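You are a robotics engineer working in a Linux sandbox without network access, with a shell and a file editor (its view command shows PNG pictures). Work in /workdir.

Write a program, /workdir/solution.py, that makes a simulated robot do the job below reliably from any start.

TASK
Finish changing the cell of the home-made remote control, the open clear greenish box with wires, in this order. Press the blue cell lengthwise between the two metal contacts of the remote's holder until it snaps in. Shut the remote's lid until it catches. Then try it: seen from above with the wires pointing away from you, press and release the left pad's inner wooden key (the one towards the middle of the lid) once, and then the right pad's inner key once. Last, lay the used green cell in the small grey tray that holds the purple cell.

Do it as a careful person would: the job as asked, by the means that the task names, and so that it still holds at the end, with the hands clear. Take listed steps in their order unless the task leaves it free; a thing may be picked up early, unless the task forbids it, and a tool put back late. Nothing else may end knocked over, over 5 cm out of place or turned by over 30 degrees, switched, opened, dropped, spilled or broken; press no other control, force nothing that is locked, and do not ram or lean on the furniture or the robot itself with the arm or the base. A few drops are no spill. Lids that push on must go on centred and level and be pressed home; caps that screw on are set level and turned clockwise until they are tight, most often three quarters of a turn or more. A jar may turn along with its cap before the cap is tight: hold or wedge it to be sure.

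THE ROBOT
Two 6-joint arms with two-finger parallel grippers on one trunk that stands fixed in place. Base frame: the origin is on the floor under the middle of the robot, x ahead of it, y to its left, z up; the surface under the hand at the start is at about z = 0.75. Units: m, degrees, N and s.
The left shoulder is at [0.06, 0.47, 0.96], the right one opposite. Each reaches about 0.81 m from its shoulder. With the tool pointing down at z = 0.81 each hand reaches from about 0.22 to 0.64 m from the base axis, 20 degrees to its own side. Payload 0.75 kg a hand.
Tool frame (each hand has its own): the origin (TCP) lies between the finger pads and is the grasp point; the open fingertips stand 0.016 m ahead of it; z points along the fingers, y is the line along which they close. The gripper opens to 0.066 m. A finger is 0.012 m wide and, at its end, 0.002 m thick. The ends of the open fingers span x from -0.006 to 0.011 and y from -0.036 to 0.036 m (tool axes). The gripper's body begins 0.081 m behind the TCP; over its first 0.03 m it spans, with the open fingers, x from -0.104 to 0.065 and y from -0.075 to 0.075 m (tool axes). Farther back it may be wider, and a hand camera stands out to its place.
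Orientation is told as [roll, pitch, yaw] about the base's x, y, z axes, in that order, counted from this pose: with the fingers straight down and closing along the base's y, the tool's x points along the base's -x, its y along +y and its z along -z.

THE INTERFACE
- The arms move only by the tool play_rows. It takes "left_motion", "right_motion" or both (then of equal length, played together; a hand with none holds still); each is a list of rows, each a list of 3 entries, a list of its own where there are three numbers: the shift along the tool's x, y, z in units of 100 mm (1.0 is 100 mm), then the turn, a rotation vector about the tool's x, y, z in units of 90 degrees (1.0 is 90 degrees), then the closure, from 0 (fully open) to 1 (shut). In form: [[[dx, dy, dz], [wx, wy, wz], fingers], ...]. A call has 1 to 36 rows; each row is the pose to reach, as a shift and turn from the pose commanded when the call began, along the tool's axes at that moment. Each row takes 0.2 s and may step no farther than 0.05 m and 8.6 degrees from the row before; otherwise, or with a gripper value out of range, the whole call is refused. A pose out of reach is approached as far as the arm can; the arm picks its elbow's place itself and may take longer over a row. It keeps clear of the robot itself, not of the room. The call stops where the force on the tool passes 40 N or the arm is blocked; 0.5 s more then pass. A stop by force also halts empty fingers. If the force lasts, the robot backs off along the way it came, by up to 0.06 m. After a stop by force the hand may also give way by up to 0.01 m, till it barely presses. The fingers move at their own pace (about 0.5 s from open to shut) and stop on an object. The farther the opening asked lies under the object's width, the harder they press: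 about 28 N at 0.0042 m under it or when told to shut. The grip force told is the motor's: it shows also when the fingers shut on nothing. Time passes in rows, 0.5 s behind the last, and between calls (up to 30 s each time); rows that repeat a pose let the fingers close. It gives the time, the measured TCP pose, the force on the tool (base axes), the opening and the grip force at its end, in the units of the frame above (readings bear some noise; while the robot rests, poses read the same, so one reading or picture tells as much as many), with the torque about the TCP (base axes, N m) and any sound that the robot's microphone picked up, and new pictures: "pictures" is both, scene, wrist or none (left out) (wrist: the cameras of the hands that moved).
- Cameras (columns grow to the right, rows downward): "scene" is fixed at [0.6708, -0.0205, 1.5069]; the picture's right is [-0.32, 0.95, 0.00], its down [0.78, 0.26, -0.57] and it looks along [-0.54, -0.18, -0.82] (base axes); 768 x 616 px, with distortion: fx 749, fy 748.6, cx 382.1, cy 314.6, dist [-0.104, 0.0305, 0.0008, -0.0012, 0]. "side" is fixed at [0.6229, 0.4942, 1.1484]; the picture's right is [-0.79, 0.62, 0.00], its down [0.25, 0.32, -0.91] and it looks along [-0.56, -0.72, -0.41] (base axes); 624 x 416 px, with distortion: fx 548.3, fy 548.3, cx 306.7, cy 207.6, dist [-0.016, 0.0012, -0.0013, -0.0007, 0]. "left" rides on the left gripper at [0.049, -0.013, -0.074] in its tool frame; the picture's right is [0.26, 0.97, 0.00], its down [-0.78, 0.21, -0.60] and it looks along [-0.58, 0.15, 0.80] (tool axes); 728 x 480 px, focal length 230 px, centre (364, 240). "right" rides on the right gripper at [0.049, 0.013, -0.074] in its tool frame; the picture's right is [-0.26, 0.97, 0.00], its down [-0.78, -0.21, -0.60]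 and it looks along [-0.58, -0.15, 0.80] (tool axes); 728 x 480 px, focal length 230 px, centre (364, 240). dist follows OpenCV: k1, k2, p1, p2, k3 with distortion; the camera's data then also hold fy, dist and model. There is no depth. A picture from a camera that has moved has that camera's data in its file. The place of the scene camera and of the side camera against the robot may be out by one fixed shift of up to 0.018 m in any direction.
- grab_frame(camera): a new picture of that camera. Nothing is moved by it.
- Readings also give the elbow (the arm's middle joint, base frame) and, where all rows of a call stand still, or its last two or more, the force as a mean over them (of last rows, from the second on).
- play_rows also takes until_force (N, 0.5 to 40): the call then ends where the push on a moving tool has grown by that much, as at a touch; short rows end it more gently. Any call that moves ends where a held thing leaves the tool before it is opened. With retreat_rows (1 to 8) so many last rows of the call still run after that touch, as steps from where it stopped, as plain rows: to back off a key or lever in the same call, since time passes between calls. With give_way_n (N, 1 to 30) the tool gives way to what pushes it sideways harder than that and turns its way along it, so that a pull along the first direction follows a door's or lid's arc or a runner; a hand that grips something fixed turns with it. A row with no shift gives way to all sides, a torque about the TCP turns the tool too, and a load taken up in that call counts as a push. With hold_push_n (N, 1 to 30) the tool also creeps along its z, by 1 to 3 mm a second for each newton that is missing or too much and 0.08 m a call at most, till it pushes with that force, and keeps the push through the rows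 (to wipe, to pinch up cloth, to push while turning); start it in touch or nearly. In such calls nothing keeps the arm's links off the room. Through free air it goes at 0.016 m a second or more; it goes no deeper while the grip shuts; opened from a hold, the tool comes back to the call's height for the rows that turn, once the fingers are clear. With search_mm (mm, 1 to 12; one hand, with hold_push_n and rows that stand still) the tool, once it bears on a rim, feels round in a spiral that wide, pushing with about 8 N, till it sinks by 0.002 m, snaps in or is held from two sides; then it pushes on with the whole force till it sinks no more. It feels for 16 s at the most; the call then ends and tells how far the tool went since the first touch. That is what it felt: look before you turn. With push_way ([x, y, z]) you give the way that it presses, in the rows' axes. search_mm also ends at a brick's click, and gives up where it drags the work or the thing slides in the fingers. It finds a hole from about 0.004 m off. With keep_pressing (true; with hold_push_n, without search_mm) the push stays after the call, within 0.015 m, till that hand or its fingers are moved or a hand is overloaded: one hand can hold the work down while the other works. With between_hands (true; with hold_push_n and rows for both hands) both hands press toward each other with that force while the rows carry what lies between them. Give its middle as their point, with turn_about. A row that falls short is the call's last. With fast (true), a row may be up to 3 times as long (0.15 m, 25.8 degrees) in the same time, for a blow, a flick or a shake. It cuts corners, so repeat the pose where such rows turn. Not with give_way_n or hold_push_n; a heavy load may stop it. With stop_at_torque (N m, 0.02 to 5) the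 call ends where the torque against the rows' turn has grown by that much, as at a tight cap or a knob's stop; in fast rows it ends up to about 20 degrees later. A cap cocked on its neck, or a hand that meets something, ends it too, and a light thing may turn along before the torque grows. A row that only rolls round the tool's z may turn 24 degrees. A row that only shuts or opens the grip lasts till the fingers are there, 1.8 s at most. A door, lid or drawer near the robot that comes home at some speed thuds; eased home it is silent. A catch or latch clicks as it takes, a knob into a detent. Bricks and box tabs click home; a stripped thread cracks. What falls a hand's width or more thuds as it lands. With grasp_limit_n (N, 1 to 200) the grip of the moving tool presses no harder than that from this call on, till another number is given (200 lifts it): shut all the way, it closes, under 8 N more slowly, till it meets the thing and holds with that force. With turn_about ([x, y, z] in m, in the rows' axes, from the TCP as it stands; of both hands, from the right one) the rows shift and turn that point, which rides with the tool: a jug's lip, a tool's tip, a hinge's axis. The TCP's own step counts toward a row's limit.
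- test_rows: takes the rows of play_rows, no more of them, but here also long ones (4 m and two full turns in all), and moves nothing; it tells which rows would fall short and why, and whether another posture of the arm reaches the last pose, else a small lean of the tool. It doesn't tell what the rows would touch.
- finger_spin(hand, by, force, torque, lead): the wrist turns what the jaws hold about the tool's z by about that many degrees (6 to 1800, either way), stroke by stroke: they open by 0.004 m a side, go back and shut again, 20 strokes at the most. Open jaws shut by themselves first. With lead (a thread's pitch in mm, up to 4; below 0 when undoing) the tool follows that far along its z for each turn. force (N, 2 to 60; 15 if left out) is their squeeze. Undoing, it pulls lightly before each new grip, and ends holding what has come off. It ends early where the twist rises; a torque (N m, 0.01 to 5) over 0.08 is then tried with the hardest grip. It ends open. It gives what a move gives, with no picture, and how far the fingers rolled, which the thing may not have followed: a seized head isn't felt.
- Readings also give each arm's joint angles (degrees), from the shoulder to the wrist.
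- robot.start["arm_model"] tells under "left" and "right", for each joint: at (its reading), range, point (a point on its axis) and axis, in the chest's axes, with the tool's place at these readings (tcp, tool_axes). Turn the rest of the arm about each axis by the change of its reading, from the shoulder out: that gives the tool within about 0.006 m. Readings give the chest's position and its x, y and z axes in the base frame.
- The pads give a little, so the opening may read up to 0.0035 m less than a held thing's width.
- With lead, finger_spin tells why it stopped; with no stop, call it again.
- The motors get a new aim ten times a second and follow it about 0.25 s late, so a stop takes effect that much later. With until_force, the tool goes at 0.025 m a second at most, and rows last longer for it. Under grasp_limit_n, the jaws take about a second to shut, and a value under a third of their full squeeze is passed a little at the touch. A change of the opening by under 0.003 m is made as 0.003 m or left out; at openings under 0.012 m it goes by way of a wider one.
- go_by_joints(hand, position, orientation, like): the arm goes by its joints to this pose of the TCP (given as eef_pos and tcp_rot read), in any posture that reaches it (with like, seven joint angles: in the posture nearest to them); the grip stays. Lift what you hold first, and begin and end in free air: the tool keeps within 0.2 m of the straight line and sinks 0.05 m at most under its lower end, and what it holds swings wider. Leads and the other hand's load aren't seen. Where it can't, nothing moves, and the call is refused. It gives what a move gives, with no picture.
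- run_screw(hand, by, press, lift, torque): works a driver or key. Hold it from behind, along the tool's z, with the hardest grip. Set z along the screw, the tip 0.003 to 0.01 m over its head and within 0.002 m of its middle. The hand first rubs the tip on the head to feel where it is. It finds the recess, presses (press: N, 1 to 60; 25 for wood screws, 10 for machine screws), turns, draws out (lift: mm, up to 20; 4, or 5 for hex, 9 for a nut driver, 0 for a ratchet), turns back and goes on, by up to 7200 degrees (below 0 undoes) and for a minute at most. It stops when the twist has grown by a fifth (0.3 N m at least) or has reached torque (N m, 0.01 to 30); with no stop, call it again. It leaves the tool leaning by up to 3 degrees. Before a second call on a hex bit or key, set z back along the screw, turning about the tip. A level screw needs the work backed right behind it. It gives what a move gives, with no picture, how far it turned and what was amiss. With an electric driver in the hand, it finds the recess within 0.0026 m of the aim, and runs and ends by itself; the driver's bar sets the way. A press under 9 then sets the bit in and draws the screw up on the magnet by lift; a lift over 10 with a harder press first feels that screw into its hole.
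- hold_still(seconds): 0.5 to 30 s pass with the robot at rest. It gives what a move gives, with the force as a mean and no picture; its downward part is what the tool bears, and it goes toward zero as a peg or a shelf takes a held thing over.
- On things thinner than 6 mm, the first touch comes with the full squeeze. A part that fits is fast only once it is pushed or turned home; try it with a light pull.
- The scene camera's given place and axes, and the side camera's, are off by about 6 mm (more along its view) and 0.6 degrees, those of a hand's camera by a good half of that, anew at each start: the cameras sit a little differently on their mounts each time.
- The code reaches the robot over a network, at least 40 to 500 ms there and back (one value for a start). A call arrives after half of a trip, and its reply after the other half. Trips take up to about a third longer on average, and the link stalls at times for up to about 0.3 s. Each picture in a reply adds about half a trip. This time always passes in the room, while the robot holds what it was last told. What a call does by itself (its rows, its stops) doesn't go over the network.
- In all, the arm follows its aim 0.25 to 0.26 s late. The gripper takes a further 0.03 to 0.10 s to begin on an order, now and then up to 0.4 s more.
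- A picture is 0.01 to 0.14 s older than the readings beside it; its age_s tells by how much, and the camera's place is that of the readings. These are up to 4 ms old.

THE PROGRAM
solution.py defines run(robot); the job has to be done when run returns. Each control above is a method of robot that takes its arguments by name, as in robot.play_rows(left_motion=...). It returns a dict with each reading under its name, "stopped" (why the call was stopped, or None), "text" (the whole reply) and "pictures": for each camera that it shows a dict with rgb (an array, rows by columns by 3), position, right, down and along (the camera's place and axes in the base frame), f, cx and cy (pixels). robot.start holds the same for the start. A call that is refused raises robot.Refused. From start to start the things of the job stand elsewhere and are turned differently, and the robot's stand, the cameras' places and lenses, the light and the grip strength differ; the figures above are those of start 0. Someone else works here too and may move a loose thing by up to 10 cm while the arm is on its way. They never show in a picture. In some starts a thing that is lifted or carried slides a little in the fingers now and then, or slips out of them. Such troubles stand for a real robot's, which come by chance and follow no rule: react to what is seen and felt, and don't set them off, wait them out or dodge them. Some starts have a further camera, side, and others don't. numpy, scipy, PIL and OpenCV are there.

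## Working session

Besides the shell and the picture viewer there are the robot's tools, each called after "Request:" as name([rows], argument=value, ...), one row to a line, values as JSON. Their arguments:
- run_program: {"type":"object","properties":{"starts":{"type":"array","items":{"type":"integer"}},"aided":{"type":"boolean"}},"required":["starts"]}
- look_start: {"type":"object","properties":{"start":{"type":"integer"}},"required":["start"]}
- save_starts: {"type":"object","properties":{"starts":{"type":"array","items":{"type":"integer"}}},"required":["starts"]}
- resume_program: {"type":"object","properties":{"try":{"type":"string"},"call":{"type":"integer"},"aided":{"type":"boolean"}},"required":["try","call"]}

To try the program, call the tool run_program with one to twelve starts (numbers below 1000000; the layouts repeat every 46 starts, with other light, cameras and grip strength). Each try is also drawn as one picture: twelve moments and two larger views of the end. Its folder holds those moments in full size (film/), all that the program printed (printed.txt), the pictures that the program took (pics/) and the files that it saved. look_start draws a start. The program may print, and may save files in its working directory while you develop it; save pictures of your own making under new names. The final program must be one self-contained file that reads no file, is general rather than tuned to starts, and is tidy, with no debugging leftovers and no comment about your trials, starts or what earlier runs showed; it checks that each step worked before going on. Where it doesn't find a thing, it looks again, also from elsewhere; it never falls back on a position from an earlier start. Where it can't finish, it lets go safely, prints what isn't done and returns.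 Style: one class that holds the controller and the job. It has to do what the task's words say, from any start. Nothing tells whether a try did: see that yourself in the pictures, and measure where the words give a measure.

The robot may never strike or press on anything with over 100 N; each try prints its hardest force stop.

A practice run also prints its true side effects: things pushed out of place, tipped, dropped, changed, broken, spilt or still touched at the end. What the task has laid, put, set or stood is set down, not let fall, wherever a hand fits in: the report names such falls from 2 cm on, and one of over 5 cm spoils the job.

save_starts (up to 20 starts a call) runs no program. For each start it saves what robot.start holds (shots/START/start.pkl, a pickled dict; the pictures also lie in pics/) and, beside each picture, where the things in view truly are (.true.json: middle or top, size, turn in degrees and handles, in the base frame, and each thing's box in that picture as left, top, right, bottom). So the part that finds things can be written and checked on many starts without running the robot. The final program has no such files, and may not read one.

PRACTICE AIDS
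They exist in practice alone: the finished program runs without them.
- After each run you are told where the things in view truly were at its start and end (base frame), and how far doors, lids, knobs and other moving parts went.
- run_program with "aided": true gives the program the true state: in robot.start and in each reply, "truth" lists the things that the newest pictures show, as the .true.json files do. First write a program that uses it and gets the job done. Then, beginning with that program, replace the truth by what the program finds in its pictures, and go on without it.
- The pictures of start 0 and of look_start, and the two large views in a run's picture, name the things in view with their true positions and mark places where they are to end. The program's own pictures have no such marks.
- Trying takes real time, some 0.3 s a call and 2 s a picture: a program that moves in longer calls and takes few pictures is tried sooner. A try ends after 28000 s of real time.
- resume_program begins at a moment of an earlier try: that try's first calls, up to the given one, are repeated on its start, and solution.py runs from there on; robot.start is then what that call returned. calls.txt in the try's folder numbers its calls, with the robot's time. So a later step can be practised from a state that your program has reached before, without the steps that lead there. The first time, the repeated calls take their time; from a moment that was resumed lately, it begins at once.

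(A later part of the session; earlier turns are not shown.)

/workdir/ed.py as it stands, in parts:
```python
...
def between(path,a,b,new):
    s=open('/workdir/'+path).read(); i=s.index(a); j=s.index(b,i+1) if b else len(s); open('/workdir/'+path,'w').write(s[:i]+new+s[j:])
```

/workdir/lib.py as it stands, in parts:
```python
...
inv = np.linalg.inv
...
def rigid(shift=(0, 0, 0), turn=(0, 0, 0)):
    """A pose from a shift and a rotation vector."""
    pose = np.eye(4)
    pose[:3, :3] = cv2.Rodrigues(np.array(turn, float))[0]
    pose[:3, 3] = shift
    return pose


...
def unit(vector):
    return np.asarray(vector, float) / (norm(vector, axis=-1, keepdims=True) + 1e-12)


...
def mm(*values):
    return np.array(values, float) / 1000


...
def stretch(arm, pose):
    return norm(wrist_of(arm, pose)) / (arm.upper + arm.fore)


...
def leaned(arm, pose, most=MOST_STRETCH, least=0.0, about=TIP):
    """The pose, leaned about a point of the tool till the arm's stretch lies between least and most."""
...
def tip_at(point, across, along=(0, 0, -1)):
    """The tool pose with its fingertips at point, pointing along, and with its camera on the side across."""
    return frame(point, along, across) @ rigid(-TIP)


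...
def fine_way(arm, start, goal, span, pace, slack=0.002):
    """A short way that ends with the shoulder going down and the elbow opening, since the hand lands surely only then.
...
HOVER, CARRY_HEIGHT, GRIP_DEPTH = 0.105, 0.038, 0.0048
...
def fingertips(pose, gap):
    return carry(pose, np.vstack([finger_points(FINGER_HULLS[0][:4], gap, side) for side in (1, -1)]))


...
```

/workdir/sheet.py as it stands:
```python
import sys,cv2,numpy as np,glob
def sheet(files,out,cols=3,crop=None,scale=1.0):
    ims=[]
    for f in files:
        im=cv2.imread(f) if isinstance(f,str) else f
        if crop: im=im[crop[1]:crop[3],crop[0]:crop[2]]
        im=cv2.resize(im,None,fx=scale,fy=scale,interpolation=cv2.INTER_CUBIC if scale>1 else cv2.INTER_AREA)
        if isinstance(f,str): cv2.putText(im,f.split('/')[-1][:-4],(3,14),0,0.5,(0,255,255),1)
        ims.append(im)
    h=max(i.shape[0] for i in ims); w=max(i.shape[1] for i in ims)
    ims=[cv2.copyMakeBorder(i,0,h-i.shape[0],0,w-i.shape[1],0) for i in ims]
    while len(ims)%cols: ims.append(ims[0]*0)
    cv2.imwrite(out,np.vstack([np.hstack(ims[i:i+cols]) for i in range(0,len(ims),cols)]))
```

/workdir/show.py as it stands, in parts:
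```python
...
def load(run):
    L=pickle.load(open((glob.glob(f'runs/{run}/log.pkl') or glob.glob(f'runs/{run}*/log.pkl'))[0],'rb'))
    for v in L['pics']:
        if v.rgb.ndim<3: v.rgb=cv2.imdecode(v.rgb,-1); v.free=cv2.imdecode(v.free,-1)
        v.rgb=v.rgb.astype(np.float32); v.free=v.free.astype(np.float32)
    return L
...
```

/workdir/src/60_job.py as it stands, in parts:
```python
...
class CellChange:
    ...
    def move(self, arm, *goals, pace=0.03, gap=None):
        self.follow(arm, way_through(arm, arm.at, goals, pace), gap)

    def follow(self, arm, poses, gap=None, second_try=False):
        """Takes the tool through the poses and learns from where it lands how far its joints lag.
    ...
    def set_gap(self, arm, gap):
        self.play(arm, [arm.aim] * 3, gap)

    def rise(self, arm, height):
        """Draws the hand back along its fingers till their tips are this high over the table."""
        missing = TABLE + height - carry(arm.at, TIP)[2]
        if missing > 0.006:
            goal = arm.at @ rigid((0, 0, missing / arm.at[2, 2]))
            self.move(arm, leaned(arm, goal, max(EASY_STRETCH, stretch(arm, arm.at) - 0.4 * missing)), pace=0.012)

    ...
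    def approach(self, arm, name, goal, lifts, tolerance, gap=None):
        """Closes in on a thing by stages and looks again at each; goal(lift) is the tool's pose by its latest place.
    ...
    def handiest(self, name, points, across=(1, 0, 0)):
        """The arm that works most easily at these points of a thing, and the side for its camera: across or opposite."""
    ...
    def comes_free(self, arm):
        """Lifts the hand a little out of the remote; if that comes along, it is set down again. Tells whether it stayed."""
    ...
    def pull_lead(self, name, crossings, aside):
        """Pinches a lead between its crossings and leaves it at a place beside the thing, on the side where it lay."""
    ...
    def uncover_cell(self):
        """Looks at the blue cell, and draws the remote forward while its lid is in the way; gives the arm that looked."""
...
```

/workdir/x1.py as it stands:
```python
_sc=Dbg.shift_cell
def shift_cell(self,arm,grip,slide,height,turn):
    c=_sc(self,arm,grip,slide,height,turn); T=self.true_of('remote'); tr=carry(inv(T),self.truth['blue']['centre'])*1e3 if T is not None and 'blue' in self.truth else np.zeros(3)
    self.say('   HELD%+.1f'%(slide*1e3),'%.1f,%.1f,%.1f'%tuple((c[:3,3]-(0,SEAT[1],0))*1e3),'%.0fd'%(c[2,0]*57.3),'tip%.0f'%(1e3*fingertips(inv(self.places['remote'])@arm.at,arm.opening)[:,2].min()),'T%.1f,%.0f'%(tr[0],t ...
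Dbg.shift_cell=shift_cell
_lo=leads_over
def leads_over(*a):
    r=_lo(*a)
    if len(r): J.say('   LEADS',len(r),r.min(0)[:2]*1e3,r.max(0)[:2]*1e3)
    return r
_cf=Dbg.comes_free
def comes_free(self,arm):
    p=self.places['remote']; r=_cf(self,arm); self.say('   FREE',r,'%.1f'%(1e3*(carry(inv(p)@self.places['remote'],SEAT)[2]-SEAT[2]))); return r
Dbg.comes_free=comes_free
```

View /workdir/v/a.png

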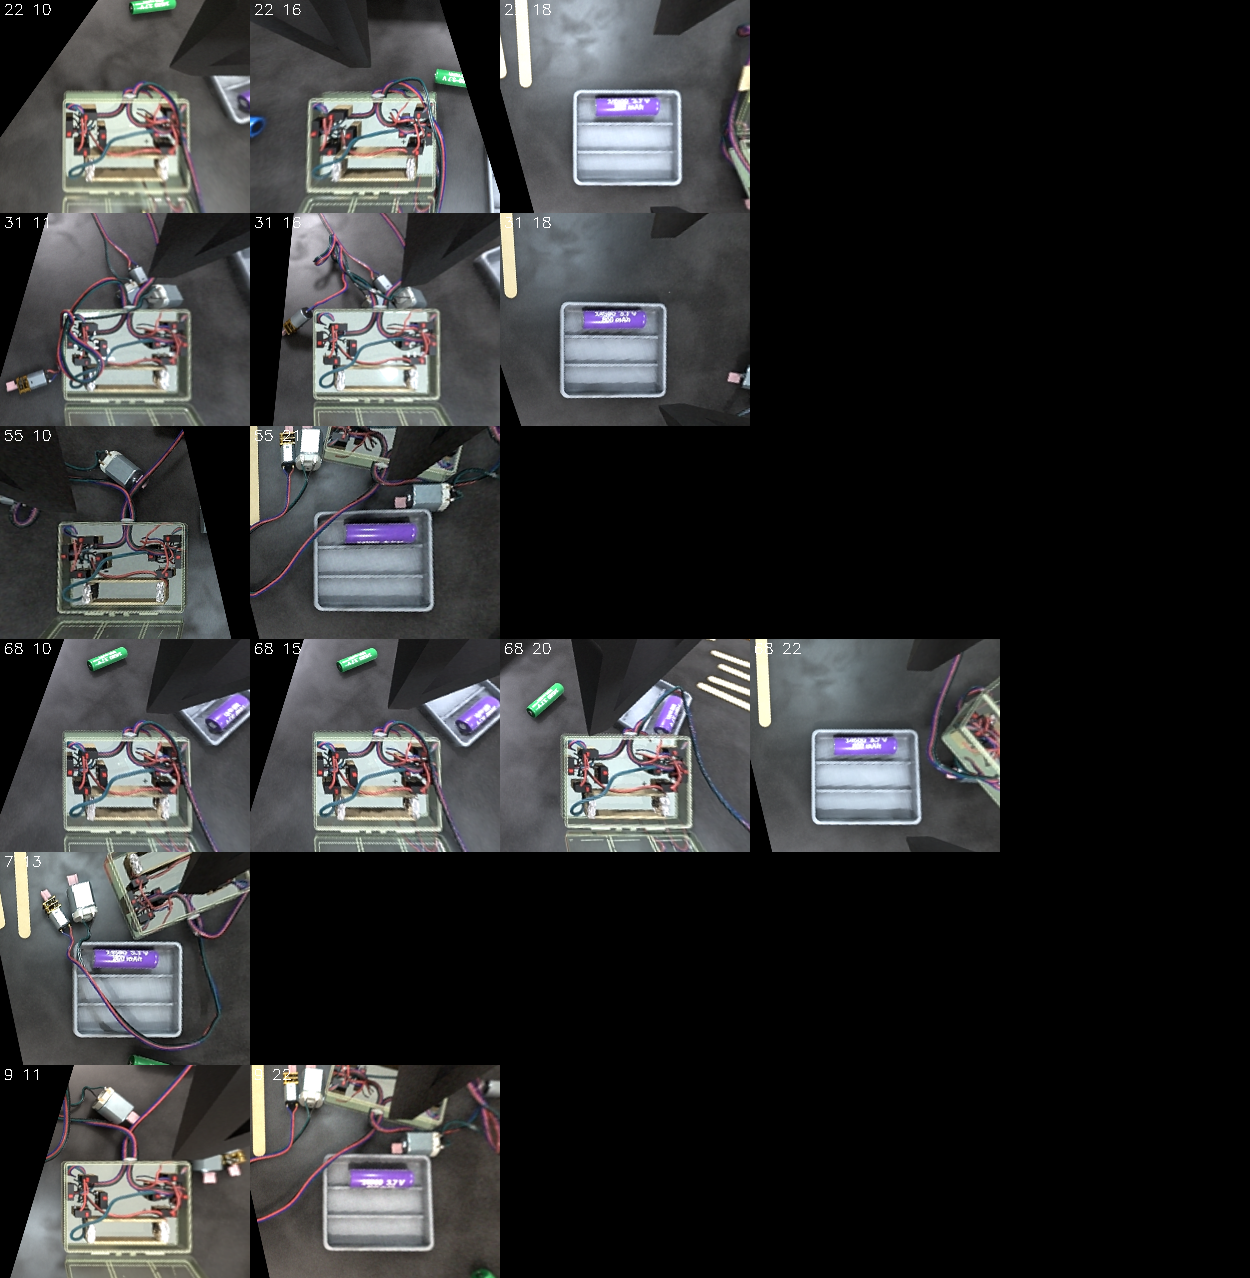

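```bash
cd /workdir; for r in 22 68 31 9 55; do echo == $r; grep -E 'remote \[' runs/052_start$r/log.txt | sed -E 's/^ *([0-9]+) ([a-z]+) .*tip(\[[^]]*\]).*rc (.*)/\1 \3 \4/' | awk '{printf "%s; ", $0}' | tr -s ' ' | cut -c1-900; echo; done; python - <<'E'
from show import *
for r in (22,68,31,9,55,7):
    L=pickle.load(open(f'runs/052_start{r}/log.pkl','rb'))
    o=[]
    for c in L['calls']:
        if c['tag']=='pull_lead':
            a=min(c['arms'],key=lambda n:c['arms'][n][2]); op=c['arms'][a][2]
            if op<.007: o.append(f"{op*1e3:.1f}/{c['r'][a+'_grip_force']:.0f}")
    print(r,o)
E
```

```text
== 22
 4 scene remote [0.69, 0.77] 2.0s at[390.3 20.7 779.2] vs true[-8.7 6.7 29.2] lid 122 rc [399 14] 56; 5 [-14.2 47.7 67.1] [399 14] 56; 6 [34.4 11.1 80. ] [399 14] 56; 7 [36.1 10.7 50.8] [399 14] 56; 8 [35.6 13.2 29.9] [399 14] 56; 9 [35. 12. 19.] [399 14] 56; 10 [-2.8 46.7 79.4] [407 7] 75; 11 [32.4 30.6 77.5] [407 7] 75; 12 [33.6 32.3 45.3] [407 7] 75; 13 [32.1 31.7 28.6] [407 7] 75; 14 [33.3 31.6 16. ] [407 7] 75; 15 [-20. -2. 98.] [354 16] 92; 16 [15.6 41.8 74.9] [354 16] 92; 

== 68
 4 scene remote [0.8, 0.75] 2.4s at[389.8 7.9 766.8] vs true[-9.2 -6.1 16.8] lid 122 rc [399 14] 56; 5 [-25.6 45.7 70.4] [399 14] 56; 6 [33.6 11.2 79.7] [399 14] 56; 7 [34.9 8.8 50.5] [399 14] 56; 8 [35.7 12.5 31.8] [399 14] 56; 9 [32.7 9.3 19.5] [399 14] 56; 10 [-10.4 39.7 76.8] [398 16] 60; 11 [27.2 1. 82.3] [398 16] 60; 12 [27.9 0. 51.2] [398 16] 60; 13 [26.6 1.9 32.1] [398 16] 60; 14 [25.9 0.7 19.8] [398 16] 60; 15 [-13.1 40.1 76.4] [398 16] 60; 16 [25.8 -0.3 90.9] [398 16] 60; 17 [25.5 1.9 54.6] [398 16] 60; 18 [25.8 1.8 37.3] [398 16] 60; 19 [27.8 0. 24. ] [398 16] 60; 20 [-36.8 18.5 86.1] [399 50] 40; 

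== 31
 4 scene remote [0.7, 0.65] 1.9s at[461.7 -31.5 757.9] vs true[-3.3 -4.5 7.9] lid 121 rc [465 -27] 110; 5 [-17.4 8. 106.9] [465 -27] 110; 6 [-52.9 19.7 74.9] [465 -27] 110; 7 [-49.7 21.4 45. ] [465 -27] 110; 8 [-50.3 20.9 27.1] [465 -27] 110; 9 [-49.7 21. 15.9] [465 -27] 110; 10 [ 37.5 -19.5 103.4] [419 -70] 77; 11 [-21. 17.3 95.3] [419 -70] 77; 12 [-35.3 -0. 77.2] [419 -70] 77; 13 [-35.4 2.2 46.6] [419 -70] 77; 14 [-34.4 2.9 24.9] [419 -70] 77; 15 [-34.8 1.7 14.3] [419 -70] 77; 16 [-5.6 4.7 97.5] [395 -73] 67; 

== 9
 4 scene remote [0.83, 0.77] 1.6s at[494.9 -4. 756. ] vs true[-1.1 -5. 6. ] lid 120 rc [496 1] 97; 5 [-20.5 1.8 104. ] [496 1] 97; 6 [-28.6 -7.9 83.9] [496 1] 97; 7 [-27.4 -7.6 55.2] [496 1] 97; 8 [-28.2 -6.7 35. ] [496 1] 97; 9 [-28.4 -7. 19.6] [496 1] 97; 10 [-28.4 -6.8 21.2] [496 1] 97; 11 [-22.4 7. 104.1] [498 8] 98; 

== 55
 4 scene remote [0.8, 0.76] 2.8s at[494.3 1.8 760. ] vs true[-1.7 0.8 10. ] lid 120 rc [496 1] 97; 5 [-14.4 2. 104.5] [496 1] 97; 6 [-31.5 -8.5 82.6] [496 1] 97; 7 [-27.1 -7.6 51.9] [496 1] 97; 8 [-26.6 -7.3 33.9] [496 1] 97; 9 [-27.2 -7. 22.2] [496 1] 97; 10 [ 19.1 1.7 100.2] [497 3] 97; 

22 ['0.0/17', '0.0/17', '0.7/13', '0.7/14']
68 ['0.0/26', '0.0/25', '0.0/25', '0.0/25', '0.0/26', '0.0/26']
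31 ['2.0/22', '2.0/21', '1.7/21', '1.7/21']
9 ['0.0/11', '0.0/11', '0.3/27', '0.3/27']
55 ['0.0/14', '0.0/14', '0.0/32', '0.0/33']
7 ['0.7/25', '0.7/25']
```

```bash
cd /workdir && python - <<'E'
from ed import *
between('src/60_job.py','    def pull_lead(','    def uncover_cell(','''    def pull_lead(self, name, crossings, aside):
        """Pinches a lead between its crossings and leaves it at a place beside the thing, on the side where it lay."""
        clearing = CLEARINGS[name]
        middle = (crossings.min(0) + crossings.max(0)) / 2
        way = unit(middle - clearing.source)
        across = np.cross((0, 0, 1), way)
        spread = max(np.ptp(crossings @ across), clearing.least_spread)
        widest = min(spread + 0.022, clearing.gap)
        grip = (middle - clearing.inward * spread * way) * (1, 1, 0) + (0, 0, clearing.height)
        aside = aside * (np.sign(middle[0]), 1, 1)
        arm, side = self.handiest(name, [grip, aside], across)

        def goal(lift, gap=widest):
            pose = leaned(arm, self.places[name] @ tip_at(grip + (0, 0, lift), side))
            low = fingertips(inv(self.places[name]) @ pose, gap)[:, 2].min()
            return rigid((clearing.height + lift - low) * self.places[name][:3, 2]) @ pose

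        for higher in mm(0, 1.5):
            self.approach(arm, name, goal, mm(60, 30, 12, 0) + higher, mm(4, 4, 1), widest)
            for gap in np.linspace(widest, 0.008, 4)[1:]:
                self.follow(arm, fine_way(arm, arm.at, goal(higher, gap), stretch(arm, arm.at), 0.004), gap)
            self.set_gap(arm, 0)
            shift, pinch = (self.places[name][:3, :3] @ (aside - grip)) * (1, 1, 0), arm.at
            free = name == 'tray' or self.comes_free(arm)
            if free:
                self.move(arm, *(leaned(arm, rigid(share * shift + (0, 0, lift)) @ pinch)
                                 for share, lift in ((0, 0.02), (0.3, 0.035), (0.8, 0.035), (1, 0.008))), pace=0.006)
            self.set_gap(arm, 0.02)
            self.rise(arm, HOVER)
            if free:
                return

''')
between('src/38_models.py','# The ridges that no lead','# Where a cell is brought','''# The ridges that no lead may cross; the point that a lead bends round; how far inside its crossings it is pinched, as a
# share of their spread; the fingers' height and widest gap for that; and the places to leave it, one for each try.
CLEARINGS = {
    'remote': SimpleNamespace(
        ridges=[mm((x, y, 14), (to_x, to_y, 14)) for x, y, to_x, to_y in (
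            (-48.7, -34, -48.7, 30), (-46, 32, -8, 32), (10, 32, 45, 32), (47.3, 30, 47.3, -34))],
        source=mm(0, -15, 14), inward=0.3, least_spread=0.015, height=0.0142, gap=0.062,
        asides=mm((60, 95, 14), (45, 110, 14), (75, 80, 14))),
    'tray': SimpleNamespace(
        ridges=[mm((-27, y, 8), (27, y, 8)) for y in (-11.3, 11.3)],
        source=mm(0, 0, 8), inward=0, least_spread=0, height=0.01, gap=0.025,
        asides=mm((80, 0, 8), (90, -20, 8), (90, 20, 8)))}

''')
E
./build.sh dbg.py x1.py; cat ins.py; cat dg.sh
```

```text
import sys,glob,re
rows=[]
for r in sys.argv[1:]:
  for d in sorted(glob.glob(f'runs/{r}*')):
    try: L=open(d+'/log.txt').read().split('\n')
    except: continue
    held=[]; lean=''; plan=''
    for i,l in enumerate(L):
        if 'plan ' in l: plan=' '.join(l.split()[6:]).replace('side ','s').replace('off ','o').replace('pitch ','p').replace('roll ','r').replace('.0','')
        if ' move ' in l and not held[-1:]==['done']: lean=l.split()[-1]; st=l.split()[-3]
        if 'HELD' in l: held.append((l.split(),lean,st))
        if 'leave_in_remote' in l and held:
            out='?'
            for m in L[i:]:
                if 'measured' in m:
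                    v=[float(x) for x in re.findall(r'-?\d+\.?\d*',m)]; out='%s z%.0f t%.0f'%('BAD' if abs(v[-1])>8.6 else 'ok',v[3],v[-1]); break
                if 'snap' in m: out='snap'; break
            h,ln,st=held[-1]; met=[x for x in held if '3.5' in x[0][0]][-1][0]
            rows.append((float(h[1].split(',')[2]),f'{d[5:8]}_{d[14:]} n{len(held)} met {met[0][4]}{met[1]} {met[3]} {met[4]} rel {h[1]} {h[2]} {h[3]} {h[4]} L{ln} {plan} {out}')); held=[]
for z,r in sorted(rows):
    if z>17.4 or 'BAD' in r: print(r)
print(len(rows),'all;',sum(z<=17.4 for z,_ in rows),'low')
python lg.py $1 "${2:-HELD|FREE|TAP|measured|push (12|17|22|27) |SETBACK|END|LEADS|!!.*force|Error}" | sed -E 's/stopped in row [0-9]* \([a-z]* hand\): the force on the tool passed its limit at ([0-9]+) N[^;]*/F\1 /g; s/RuntimeError//g; s/measured ([0-9.]+) \[ ?/M\1[/g; s/HELD//g; s/ lean / L/g' | cut -c1-${3:-1300}
```

Request:
run_program(starts=[22,68,114,31,77,52,49], aided=true)

```text
start 22: the program ran to its end; ended at 257 s after 180 calls; force stops 0; side effects: none; picture: runs/053_start22/film.png
truly, at the start (base frame, m): remote control middle [0.399, 0.014, 0.779], turned 56.0 degrees; remote control lid middle [0.456, -0.025, 0.773], turned to 122.2 degrees (shut 0.0, open 125.0); left pad inner key middle [0.453, -0.044, 0.771], slid to -0.0 (shut 0.0, open 0.002); right pad inner key middle [0.477, -0.011, 0.773], slid to -0.0 (shut 0.0, open 0.002); lithium cell middle [0.303, 0.083, 0.757], turned -96.0 degrees; cell tray top [0.39, 0.15, 0.753], turned -90.0 degrees; lithium cell middle [0.414, 0.15, 0.761], turned -89.0 degrees; cell tray middle [0.39, 0.15, 0.757], turned -90.0 degrees; craft stick middle [0.49, 0.235, 0.751], turned -87.0 degrees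; blue and red wire middle [0.425, 0.036, 0.765]; green and black wire middle [0.421, 0.036, 0.764]; craft stick middle [0.497, 0.262, 0.751], turned -80.0 degrees; near small motor flag middle [0.402, 0.03, 0.758], turned to -5.7 degrees (shut 0.0, open 360.0); near small motor middle [0.401, 0.025, 0.758], turned -9.0 degrees; craft stick middle [0.504, 0.289, 0.751], turned -87.0 degrees; craft stick offcut middle [0.425, 0.352, 0.751], turned 10.0 degrees
truly, at the end (base frame, m): remote control middle [0.387, 0.023, 0.772], turned 44.0 degrees; remote control lid middle [0.389, 0.019, 0.782], turned to -0.0 degrees (shut 0.0, open 125.0); left pad inner key middle [0.372, 0.01, 0.787], slid to -0.0 (shut 0.0, open 0.002); right pad inner key middle [0.401, 0.039, 0.79], slid to -0.0 (shut 0.0, open 0.002); lithium cell middle [0.387, 0.152, 0.761], turned -90.0 degrees; cell tray top [0.39, 0.15, 0.753], turned -90.0 degrees; craft stick offcut middle [0.425, 0.352, 0.751], turned 10.0 degrees; spare motor middle [0.44, -0.46, 0.758], turned -110.0 degrees; spare motor middle [0.435, -0.36, 0.758], turned -30.0 degrees; spare motor shaft middle [0.444, -0.344, 0.758], turned to -0.0 degrees (shut 0.0, open 360.0); wire snippet middle [0.46, -0.329, 0.751], turned -70.0 degrees; solder coil middle [0.49, -0.39, 0.754], turned -90.0 degrees; cardboard plate middle [0.5, 0.44, 0.751], turned -86.0 degrees; craft stick middle [0.49, 0.316, 0.751], turned -82.0 degrees; craft stick middle [0.504, 0.289, 0.751], turned -87.0 degrees; pliers middle [0.455, -0.632, 0.756], turned -78.0 degrees
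truly, parts that move: remote control lid turns from 0 (shut) to 125 (open) degrees: 122.2 at the start, -0 to 125 on the way, -0 at the end; left pad inner key slides from 0 (shut) to 2 (open) mm: -0 at the start, -0 to 1.5 on the way, -0 at the end; right pad inner key slides from 0 (shut) to 2 (open) mm: -0 at the start, -0 to 1.5 on the way, -0 at the end; near small motor flag turns from 0 (shut) to 360 (open) degrees: -5.7 at the start, -5.7 to 69170.5 on the way, 69170.5 at the end; left pad outer key slides from 0 (shut) to 2 (open) mm: -0 at the start, -0 to -0 on the way, -0 at the end; left pad forward key slides from 0 (shut) to 2 (open) mm: -0 at the start, -0 to -0 on the way, -0 at the end; left pad reverse key slides from 0 (shut) to 2 (open) mm: -0 at the start, -0 to -0 on the way, -0 at the end; right pad forward key slides from 0 (shut) to 2 (open) mm: -0 at the start, -0 to -0 on the way, -0 at the end
The job is done.

start 68: the program ran to its end; ended at 549 s after 370 calls; force stops 2, the hardest at 40 N; side effects: none; picture: runs/053_start68/film.png
truly, at the start (base frame, m): remote control middle [0.399, 0.014, 0.779], turned 56.0 degrees; remote control lid middle [0.456, -0.025, 0.773], turned to 122.2 degrees (shut 0.0, open 125.0); left pad inner key middle [0.453, -0.044, 0.771], slid to -0.0 (shut 0.0, open 0.002); right pad inner key middle [0.477, -0.011, 0.773], slid to -0.0 (shut 0.0, open 0.002); lithium cell middle [0.303, 0.083, 0.757], turned -96.0 degrees; cell tray top [0.39, 0.15, 0.753], turned -90.0 degrees; lithium cell middle [0.35, -0.12, 0.757], turned -90.0 degrees; left pad outer key middle [0.439, -0.068, 0.771], slid to -0.0 (shut 0.0, open 0.002); left pad forward key middle [0.457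, -0.063, 0.777], slid to -0.0 (shut 0.0, open 0.002); left pad reverse key middle [0.436, -0.049, 0.765], slid to -0.0 (shut 0.0, open 0.002); cell tray middle [0.39, 0.15, 0.757], turned -90.0 degrees; lithium cell middle [0.414, 0.15, 0.761], turned -89.0 degrees; green and black wire middle [0.421, 0.036, 0.764]; blue and red wire middle [0.425, 0.036, 0.765]; right pad forward key middle [0.495, -0.008, 0.779], slid to -0.0 (shut 0.0, open 0.002); right pad reverse key middle [0.474, 0.006, 0.767], slid to -0.0 (shut 0.0, open 0.002)
truly, at the end (base frame, m): remote control middle [0.408, 0.005, 0.771], turned 118.0 degrees; remote control lid middle [0.412, 0.006, 0.781], turned to -0.0 degrees (shut 0.0, open 125.0); left pad inner key middle [0.416, -0.012, 0.788], slid to -0.0 (shut 0.0, open 0.002); right pad inner key middle [0.396, 0.023, 0.788], slid to -0.0 (shut 0.0, open 0.002); lithium cell middle [0.386, 0.148, 0.761], turned -91.0 degrees; cell tray top [0.383, 0.151, 0.753], turned -91.0 degrees; wire snippet middle [0.415, -0.419, 0.751], turned -20.0 degrees; spare motor middle [0.44, -0.46, 0.758], turned -110.0 degrees; craft stick offcut middle [0.425, 0.352, 0.751], turned 10.0 degrees; spare motor middle [0.435, -0.36, 0.758], turned -30.0 degrees; craft stick offcut middle [0.425, 0.55, 0.751], turned -18.0 degrees; solder coil middle [0.49, -0.39, 0.754], turned -90.0 degrees; cardboard plate middle [0.5, 0.44, 0.751], turned -86.0 degrees; craft stick middle [0.49, 0.316, 0.751], turned -82.0 degrees; craft stick middle [0.504, 0.289, 0.751], turned -87.0 degrees; pliers middle [0.454, -0.632, 0.756], turned -78.0 degrees
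truly, parts that move: remote control lid turns from 0 (shut) to 125 (open) degrees: 122.2 at the start, -0 to 125 on the way, -0 at the end; left pad inner key slides from 0 (shut) to 2 (open) mm: -0 at the start, -0 to 1.5 on the way, -0 at the end; right pad inner key slides from 0 (shut) to 2 (open) mm: -0 at the start, -0 to 1.5 on the way, -0 at the end; left pad outer key slides from 0 (shut) to 2 (open) mm: -0 at the start, -0 to -0 on the way, -0 at the end; left pad forward key slides from 0 (shut) to 2 (open) mm: -0 at the start, -0 to -0 on the way, -0 at the end; left pad reverse key slides from 0 (shut) to 2 (open) mm: -0 at the start, -0 to -0 on the way, -0 at the end; right pad forward key slides from 0 (shut) to 2 (open) mm: -0 at the start, -0 to -0 on the way, -0 at the end; right pad reverse key slides from 0 (shut) to 2 (open) mm: -0 at the start, -0 to -0 on the way, -0 at the end
Setback: the left arm was stopped (stopped in row 6 (left hand): the force on the tool passed its limit at 40 N (the readings are from after the stop); the commanded pose is now the measured one).
The job is done.

start 114: the program ran to its end; ended at 1051 s after 425 calls; force stops 1, the hardest at 40 N; side effects: none; picture: runs/053_start114/film.png
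truly, at the start (base frame, m): remote control middle [0.399, 0.014, 0.779], turned 56.0 degrees; remote control lid middle [0.456, -0.025, 0.773], turned to 122.2 degrees (shut 0.0, open 125.0); left pad inner key middle [0.453, -0.044, 0.771], slid to -0.0 (shut 0.0, open 0.002); right pad inner key middle [0.477, -0.011, 0.773], slid to -0.0 (shut 0.0, open 0.002); lithium cell middle [0.303, 0.083, 0.757], turned -96.0 degrees; cell tray top [0.39, 0.15, 0.753], turned -90.0 degrees; lithium cell middle [0.414, 0.15, 0.761], turned -89.0 degrees; cell tray middle [0.39, 0.15, 0.757], turned -90.0 degrees; blue and red wire middle [0.425, 0.036, 0.765]; green and black wire middle [0.421, 0.036, 0.764]; near small motor flag middle [0.402, 0.03, 0.758], turned to -5.7 degrees (shut 0.0, open 360.0); near small motor middle [0.401, 0.025, 0.758], turned -9.0 degrees; craft stick middle [0.49, 0.235, 0.751], turned -87.0 degrees; blue and red wire middle [0.501, 0.044, 0.769]; green and black wire middle [0.505, 0.043, 0.768]; right pad outer key middle [0.491, 0.01, 0.774], slid to -0.0 (shut 0.0, open 0.002)
truly, at the end (base frame, m): remote control middle [0.381, 0.007, 0.789], turned 54.0 degrees; remote control lid middle [0.409, -0.014, 0.79], turned to 39.0 degrees (shut 0.0, open 125.0); left pad inner key middle [0.404, -0.032, 0.794], slid to -0.0 (shut 0.0, open 0.002); right pad inner key middle [0.428, 0.001, 0.797], slid to -0.0 (shut 0.0, open 0.002); lithium cell middle [0.303, 0.083, 0.757], turned -96.0 degrees; cell tray top [0.39, 0.15, 0.753], turned -90.0 degrees; spare motor middle [0.44, -0.46, 0.758], turned -110.0 degrees; spare motor middle [0.435, -0.36, 0.758], turned -30.0 degrees; craft stick offcut middle [0.425, 0.352, 0.751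], turned 10.0 degrees; solder coil middle [0.49, -0.39, 0.754], turned -90.0 degrees; cardboard plate middle [0.5, 0.44, 0.751], turned -86.0 degrees; craft stick middle [0.49, 0.316, 0.751], turned -82.0 degrees; craft stick middle [0.504, 0.289, 0.751], turned -87.0 degrees; pliers middle [0.455, -0.632, 0.756], turned -78.0 degrees; craft stick middle [0.497, 0.262, 0.751], turned -80.0 degrees; craft stick middle [0.49, 0.235, 0.751], turned -87.0 degrees
truly, parts that move: remote control lid turns from 0 (shut) to 125 (open) degrees: 122.2 at the start, 35.2 to 125 on the way, 39 at the end; left pad inner key slides from 0 (shut) to 2 (open) mm: -0 at the start, -0 to -0 on the way, -0 at the end; right pad inner key slides from 0 (shut) to 2 (open) mm: -0 at the start, -0 to -0 on the way, -0 at the end; near small motor flag turns from 0 (shut) to 360 (open) degrees: -5.7 at the start, -5.7 to -3.9 on the way, -3.9 at the end; right pad outer key slides from 0 (shut) to 2 (open) mm: -0 at the start, -0 to -0 on the way, -0 at the end; left pad outer key slides from 0 (shut) to 2 (open) mm: -0 at the start, -0 to -0 on the way, -0 at the end; left pad forward key slides from 0 (shut) to 2 (open) mm: -0 at the start, -0 to -0 on the way, -0 at the end; left pad reverse key slides from 0 (shut) to 2 (open) mm: -0 at the start, -0 to -0 on the way, -0 at the end
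Setback: the remote is not where it was.
Setback: the remote is not where it was.
Setback: the remote is not where it was.
Setback: the remote is not where it was.
Setback: the remote is not where it was.
Setback: the remote is not where it was.
Setback: the remote is not where it was.
Setback: the remote is not where it was.
Setback: the remote is not where it was.
Not done: shut the lid; press the left pad's inner key; press the right pad's inner key; lay the green cell in the tray.

start 31: the program ran to its end; ended at 311 s after 181 calls; force stops 0; side effects: none; picture: runs/053_start31/film.png
truly, at the start (base frame, m): remote control middle [0.465, -0.027, 0.76], turned 110.0 degrees; remote control lid middle [0.523, -0.007, 0.792], turned to 121.1 degrees (shut 0.0, open 125.0); left pad inner key middle [0.537, -0.02, 0.795], slid to -0.0 (shut 0.0, open 0.002); right pad inner key middle [0.523, 0.018, 0.796], slid to -0.0 (shut 0.0, open 0.002); lithium cell middle [0.302, 0.051, 0.757], turned -80.0 degrees; cell tray top [0.39, 0.1, 0.753], turned -90.0 degrees; lithium cell middle [0.414, 0.1, 0.761], turned -89.0 degrees; cell tray middle [0.39, 0.1, 0.757], turned -90.0 degrees; right pad forward key middle [0.526, 0.032, 0.808], slid to -0.0 (shut 0.0, open 0.002); right pad outer key middle [0.514, 0.041, 0.796], slid to -0.0 (shut 0.0, open 0.002); near small motor flag middle [0.41, -0.007, 0.759], turned to 2.7 degrees (shut 0.0, open 360.0); near small motor middle [0.411, -0.011, 0.76], turned 16.0 degrees; lithium cell middle [0.35, -0.17, 0.757], turned -90.0 degrees; blue and red wire middle [0.313, -0.027, 0.753]; far gear motor middle [0.359, -0.032, 0.755], turned -81.0 degrees; green and black wire middle [0.312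, -0.029, 0.753]
truly, at the end (base frame, m): remote control middle [0.461, -0.076, 0.76], turned 101.0 degrees; remote control lid middle [0.462, -0.076, 0.77], turned to -0.0 degrees (shut 0.0, open 125.0); left pad inner key middle [0.459, -0.095, 0.775], slid to -0.0 (shut 0.0, open 0.002); right pad inner key middle [0.45, -0.055, 0.775], slid to -0.0 (shut 0.0, open 0.002); lithium cell middle [0.383, 0.096, 0.761], turned -87.0 degrees; cell tray top [0.386, 0.101, 0.753], turned -85.0 degrees; spare motor middle [0.435, -0.41, 0.758], turned -30.0 degrees; spare motor middle [0.44, -0.51, 0.758], turned -110.0 degrees; wire snippet middle [0.46, -0.38, 0.751], turned -70.0 degrees; craft stick offcut middle [0.425, 0.302, 0.751], turned 10.0 degrees; solder coil middle [0.49, -0.44, 0.754], turned -90.0 degrees; cardboard plate middle [0.5, 0.39, 0.751], turned -86.0 degrees; craft stick middle [0.49, 0.266, 0.751], turned -82.0 degrees; brass tip cleaner middle [0.575, -0.415, 0.761], turned -90.0 degrees; craft stick middle [0.504, 0.239, 0.751], turned -87.0 degrees; craft stick middle [0.497, 0.212, 0.751], turned -80.0 degrees
truly, parts that move: remote control lid turns from 0 (shut) to 125 (open) degrees: 121.1 at the start, -0 to 125 on the way, -0 at the end; left pad inner key slides from 0 (shut) to 2 (open) mm: -0 at the start, -0 to 1.5 on the way, -0 at the end; right pad inner key slides from 0 (shut) to 2 (open) mm: -0 at the start, -0 to 1.5 on the way, -0 at the end; right pad forward key slides from 0 (shut) to 2 (open) mm: -0 at the start, -0 to -0 on the way, -0 at the end; right pad outer key slides from 0 (shut) to 2 (open) mm: -0 at the start, -0 to -0 on the way, -0 at the end; near small motor flag turns from 0 (shut) to 360 (open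) degrees: 2.7 at the start, 2.7 to 53714.9 on the way, 53714.9 at the end; far gear motor flag turns from 0 (shut) to 360 (open) degrees: -0 at the start, -0 to -0 on the way, -0 at the end; far small motor flag turns from 0 (shut) to 360 (open) degrees: -0 at the start, -0 to 53051.2 on the way, 53051.2 at the end
The job is done.

start 77: the program ran to its end; ended at 314 s after 218 calls; force stops 0; side effects: none; picture: runs/053_start77/film.png
truly, at the start (base frame, m): remote control middle [0.465, -0.027, 0.76], turned 110.0 degrees; remote control lid middle [0.523, -0.007, 0.792], turned to 121.1 degrees (shut 0.0, open 125.0); left pad inner key middle [0.537, -0.02, 0.795], slid to -0.0 (shut 0.0, open 0.002); right pad inner key middle [0.523, 0.018, 0.796], slid to -0.0 (shut 0.0, open 0.002); lithium cell middle [0.302, 0.051, 0.757], turned -80.0 degrees; cell tray top [0.39, 0.1, 0.753], turned -90.0 degrees; lithium cell middle [0.35, -0.17, 0.757], turned -90.0 degrees; far small motor middle [0.374, -0.047, 0.758], turned -72.0 degrees; far small motor flag middle [0.379, -0.045, 0.758], turned to -0.0 degrees (shut 0.0, open 360.0); green and black wire middle [0.312, -0.029, 0.753]; far gear motor middle [0.359, -0.032, 0.755], turned -81.0 degrees; blue and red wire middle [0.313, -0.027, 0.753]; lithium cell middle [0.414, 0.1, 0.761], turned -89.0 degrees; cell tray middle [0.39, 0.1, 0.757], turned -90.0 degrees; far gear motor flag middle [0.381, -0.028, 0.755], turned to -0.0 degrees (shut 0.0, open 360.0); green and black wire middle [0.456, -0.057, 0.772]
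truly, at the end (base frame, m): remote control middle [0.469, -0.082, 0.76], turned 91.0 degrees; remote control lid middle [0.47, -0.083, 0.77], turned to -0.0 degrees (shut 0.0, open 125.0); left pad inner key middle [0.464, -0.101, 0.775], slid to -0.0 (shut 0.0, open 0.002); right pad inner key middle [0.462, -0.06, 0.775], slid to -0.0 (shut 0.0, open 0.002); lithium cell middle [0.39, 0.097, 0.761], turned 90.0 degrees; cell tray top [0.39, 0.1, 0.753], turned -90.0 degrees; spare motor middle [0.435, -0.41, 0.758], turned -30.0 degrees; craft stick offcut middle [0.425, 0.5, 0.751], turned -18.0 degrees; spare motor middle [0.44, -0.51, 0.758], turned -110.0 degrees; craft stick offcut middle [0.425, 0.302, 0.751], turned 10.0 degrees; solder coil middle [0.49, -0.44, 0.754], turned -90.0 degrees; cardboard plate middle [0.5, 0.39, 0.751], turned -86.0 degrees; craft stick middle [0.49, 0.266, 0.751], turned -82.0 degrees; cardboard plate middle [0.5, 0.57, 0.751], turned -97.0 degrees; craft stick middle [0.504, 0.239, 0.751], turned -87.0 degrees; brass tip cleaner middle [0.575, -0.415, 0.761], turned -90.0 degrees
truly, parts that move: remote control lid turns from 0 (shut) to 125 (open) degrees: 121.1 at the start, -0 to 125 on the way, -0 at the end; left pad inner key slides from 0 (shut) to 2 (open) mm: -0 at the start, -0 to 1.5 on the way, -0 at the end; right pad inner key slides from 0 (shut) to 2 (open) mm: -0 at the start, -0 to 1.5 on the way, -0 at the end; far small motor flag turns from 0 (shut) to 360 (open) degrees: -0 at the start, -0 to 47887.6 on the way, 47887.6 at the end; far gear motor flag turns from 0 (shut) to 360 (open) degrees: -0 at the start, -0 to -0 on the way, -0 at the end; test button slides from 0 (shut) to 2 (open) mm: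 -0 at the start, -0 to -0 on the way, -0 at the end; near gear motor flag turns from 0 (shut) to 360 (open) degrees: 0 at the start, 0 to 0 on the way, 0 at the end; left pad forward key slides from 0 (shut) to 2 (open) mm: -0 at the start, -0 to -0 on the way, -0 at the end
The job is done.

start 52: the program ran to its end; ended at 325 s after 227 calls; force stops 1, the hardest at 40 N; side effects: none; picture: runs/053_start52/film.png
truly, at the start (base frame, m): remote control middle [0.567, 0.044, 0.76], turned -4.0 degrees; remote control lid middle [0.562, -0.017, 0.792], turned to 120.2 degrees (shut 0.0, open 125.0); left pad inner key middle [0.544, -0.024, 0.795], slid to -0.0 (shut 0.0, open 0.002); right pad inner key middle [0.584, -0.027, 0.797], slid to -0.0 (shut 0.0, open 0.002); lithium cell middle [0.299, 0.008, 0.757], turned -3.0 degrees; cell tray top [0.39, 0.1, 0.753], turned -90.0 degrees; lithium cell middle [0.35, -0.17, 0.757], turned -90.0 degrees; lithium cell middle [0.414, 0.1, 0.761], turned -89.0 degrees; cell tray middle [0.39, 0.1, 0.757], turned -90.0 degrees; left pad forward key middle [0.53, -0.03, 0.808], slid to -0.0 (shut 0.0, open 0.002); left pad outer key middle [0.516, -0.022, 0.797], slid to -0.0 (shut 0.0, open 0.002); craft stick middle [0.49, 0.185, 0.751], turned -87.0 degrees; craft stick middle [0.497, 0.212, 0.751], turned -80.0 degrees; craft stick offcut middle [0.425, 0.302, 0.751], turned 10.0 degrees; craft stick middle [0.504, 0.239, 0.751], turned -87.0 degrees; craft stick middle [0.49, 0.266, 0.751], turned -82.0 degrees
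truly, at the end (base frame, m): remote control middle [0.548, 0.055, 0.76], turned -8.0 degrees; remote control lid middle [0.547, 0.054, 0.77], turned to -0.0 degrees (shut 0.0, open 125.0); left pad inner key middle [0.531, 0.063, 0.775], slid to -0.0 (shut 0.0, open 0.002); right pad inner key middle [0.571, 0.059, 0.775], slid to -0.0 (shut 0.0, open 0.002); lithium cell middle [0.392, 0.097, 0.761], turned -91.0 degrees; cell tray top [0.39, 0.1, 0.753], turned -90.0 degrees; spare motor middle [0.435, -0.41, 0.758], turned -30.0 degrees; craft stick offcut middle [0.425, 0.5, 0.751], turned -18.0 degrees; spare motor middle [0.44, -0.51, 0.758], turned -110.0 degrees; craft stick offcut middle [0.425, 0.302, 0.751], turned 10.0 degrees; solder coil middle [0.49, -0.44, 0.754], turned -90.0 degrees; cardboard plate middle [0.5, 0.39, 0.751], turned -86.0 degrees; craft stick middle [0.49, 0.266, 0.751], turned -82.0 degrees; cardboard plate middle [0.5, 0.57, 0.751], turned -97.0 degrees; craft stick middle [0.504, 0.239, 0.751], turned -87.0 degrees; brass tip cleaner middle [0.575, -0.415, 0.761], turned -90.0 degrees
truly, parts that move: remote control lid turns from 0 (shut) to 125 (open) degrees: 120.2 at the start, -0 to 125 on the way, -0 at the end; left pad inner key slides from 0 (shut) to 2 (open) mm: -0 at the start, -0 to 1.5 on the way, -0 at the end; right pad inner key slides from 0 (shut) to 2 (open) mm: -0 at the start, -0 to 1.5 on the way, -0 at the end; left pad forward key slides from 0 (shut) to 2 (open) mm: -0 at the start, -0 to -0 on the way, -0 at the end; left pad outer key slides from 0 (shut) to 2 (open) mm: -0 at the start, -0 to -0 on the way, -0 at the end; left pad reverse key slides from 0 (shut) to 2 (open) mm: -0 at the start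, -0 to -0 on the way, -0 at the end; right pad forward key slides from 0 (shut) to 2 (open) mm: -0 at the start, -0 to -0 on the way, -0 at the end; right pad outer key slides from 0 (shut) to 2 (open) mm: -0 at the start, -0 to -0 on the way, -0 at the end
The job is done.

start 49: the program ran to its end; ended at 259 s after 195 calls; force stops 0; side effects: none; picture: runs/053_start49/film.png
truly, at the start (base frame, m): remote control middle [0.568, 0.149, 0.762], turned 6.0 degrees; remote control lid middle [0.574, 0.085, 0.789], turned to 122.0 degrees (shut 0.0, open 125.0); left pad inner key middle [0.557, 0.076, 0.792], slid to -0.0 (shut 0.0, open 0.002); right pad inner key middle [0.597, 0.079, 0.793], slid to -0.0 (shut 0.0, open 0.002); lithium cell middle [0.308, 0.162, 0.757], turned -49.0 degrees; cell tray top [0.39, 0.2, 0.753], turned -90.0 degrees; lithium cell middle [0.35, -0.07, 0.757], turned -90.0 degrees; lithium cell middle [0.414, 0.2, 0.761], turned -89.0 degrees; cell tray middle [0.39, 0.2, 0.757], turned -90.0 degrees; craft stick middle [0.49, 0.285, 0.751], turned -87.0 degrees; craft stick middle [0.497, 0.312, 0.751], turned -80.0 degrees; craft stick offcut middle [0.425, 0.402, 0.751], turned 10.0 degrees; craft stick middle [0.504, 0.339, 0.751], turned -87.0 degrees; left pad outer key middle [0.529, 0.072, 0.793], slid to -0.0 (shut 0.0, open 0.002); craft stick middle [0.49, 0.366, 0.751], turned -82.0 degrees; far small motor middle [0.554, 0.255, 0.758], turned -169.0 degrees
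truly, at the end (base frame, m): remote control middle [0.549, 0.156, 0.761], turned -7.0 degrees; remote control lid middle [0.548, 0.154, 0.772], turned to -0.0 degrees (shut 0.0, open 125.0); left pad inner key middle [0.531, 0.162, 0.777], slid to -0.0 (shut 0.0, open 0.002); right pad inner key middle [0.572, 0.159, 0.777], slid to -0.0 (shut 0.0, open 0.002); lithium cell middle [0.39, 0.197, 0.761], turned 90.0 degrees; cell tray top [0.39, 0.2, 0.753], turned -90.0 degrees; craft stick offcut middle [0.425, 0.402, 0.751], turned 10.0 degrees; spare motor middle [0.44, -0.41, 0.758], turned -110.0 degrees; spare motor middle [0.435, -0.31, 0.758], turned -30.0 degrees; craft stick middle [0.49, 0.366, 0.751], turned -82.0 degrees; solder coil middle [0.49, -0.34, 0.754], turned -90.0 degrees; pliers middle [0.455, -0.582, 0.756], turned -78.0 degrees; cardboard plate middle [0.5, 0.49, 0.751], turned -86.0 degrees; craft stick middle [0.504, 0.339, 0.751], turned -87.0 degrees; craft stick offcut middle [0.425, 0.6, 0.751], turned -18.0 degrees; craft stick middle [0.497, 0.312, 0.751], turned -80.0 degrees
truly, parts that move: remote control lid turns from 0 (shut) to 125 (open) degrees: 122 at the start, -0 to 125 on the way, -0 at the end; left pad inner key slides from 0 (shut) to 2 (open) mm: -0 at the start, -0 to 1.5 on the way, -0 at the end; right pad inner key slides from 0 (shut) to 2 (open) mm: -0 at the start, -0 to 1.5 on the way, -0 at the end; left pad outer key slides from 0 (shut) to 2 (open) mm: -0 at the start, -0 to -0 on the way, -0 at the end; left pad forward key slides from 0 (shut) to 2 (open) mm: -0 at the start, -0 to -0 on the way, -0 at the end; far small motor flag turns from 0 (shut) to 360 (open) degrees: -0 at the start, -0 to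 49233.6 on the way, 49233.6 at the end; left pad reverse key slides from 0 (shut) to 2 (open) mm: -0 at the start, -0 to -0 on the way, -0 at the end; right pad forward key slides from 0 (shut) to 2 (open) mm: -0 at the start, -0 to -0 on the way, -0 at the end
The job is done.
```

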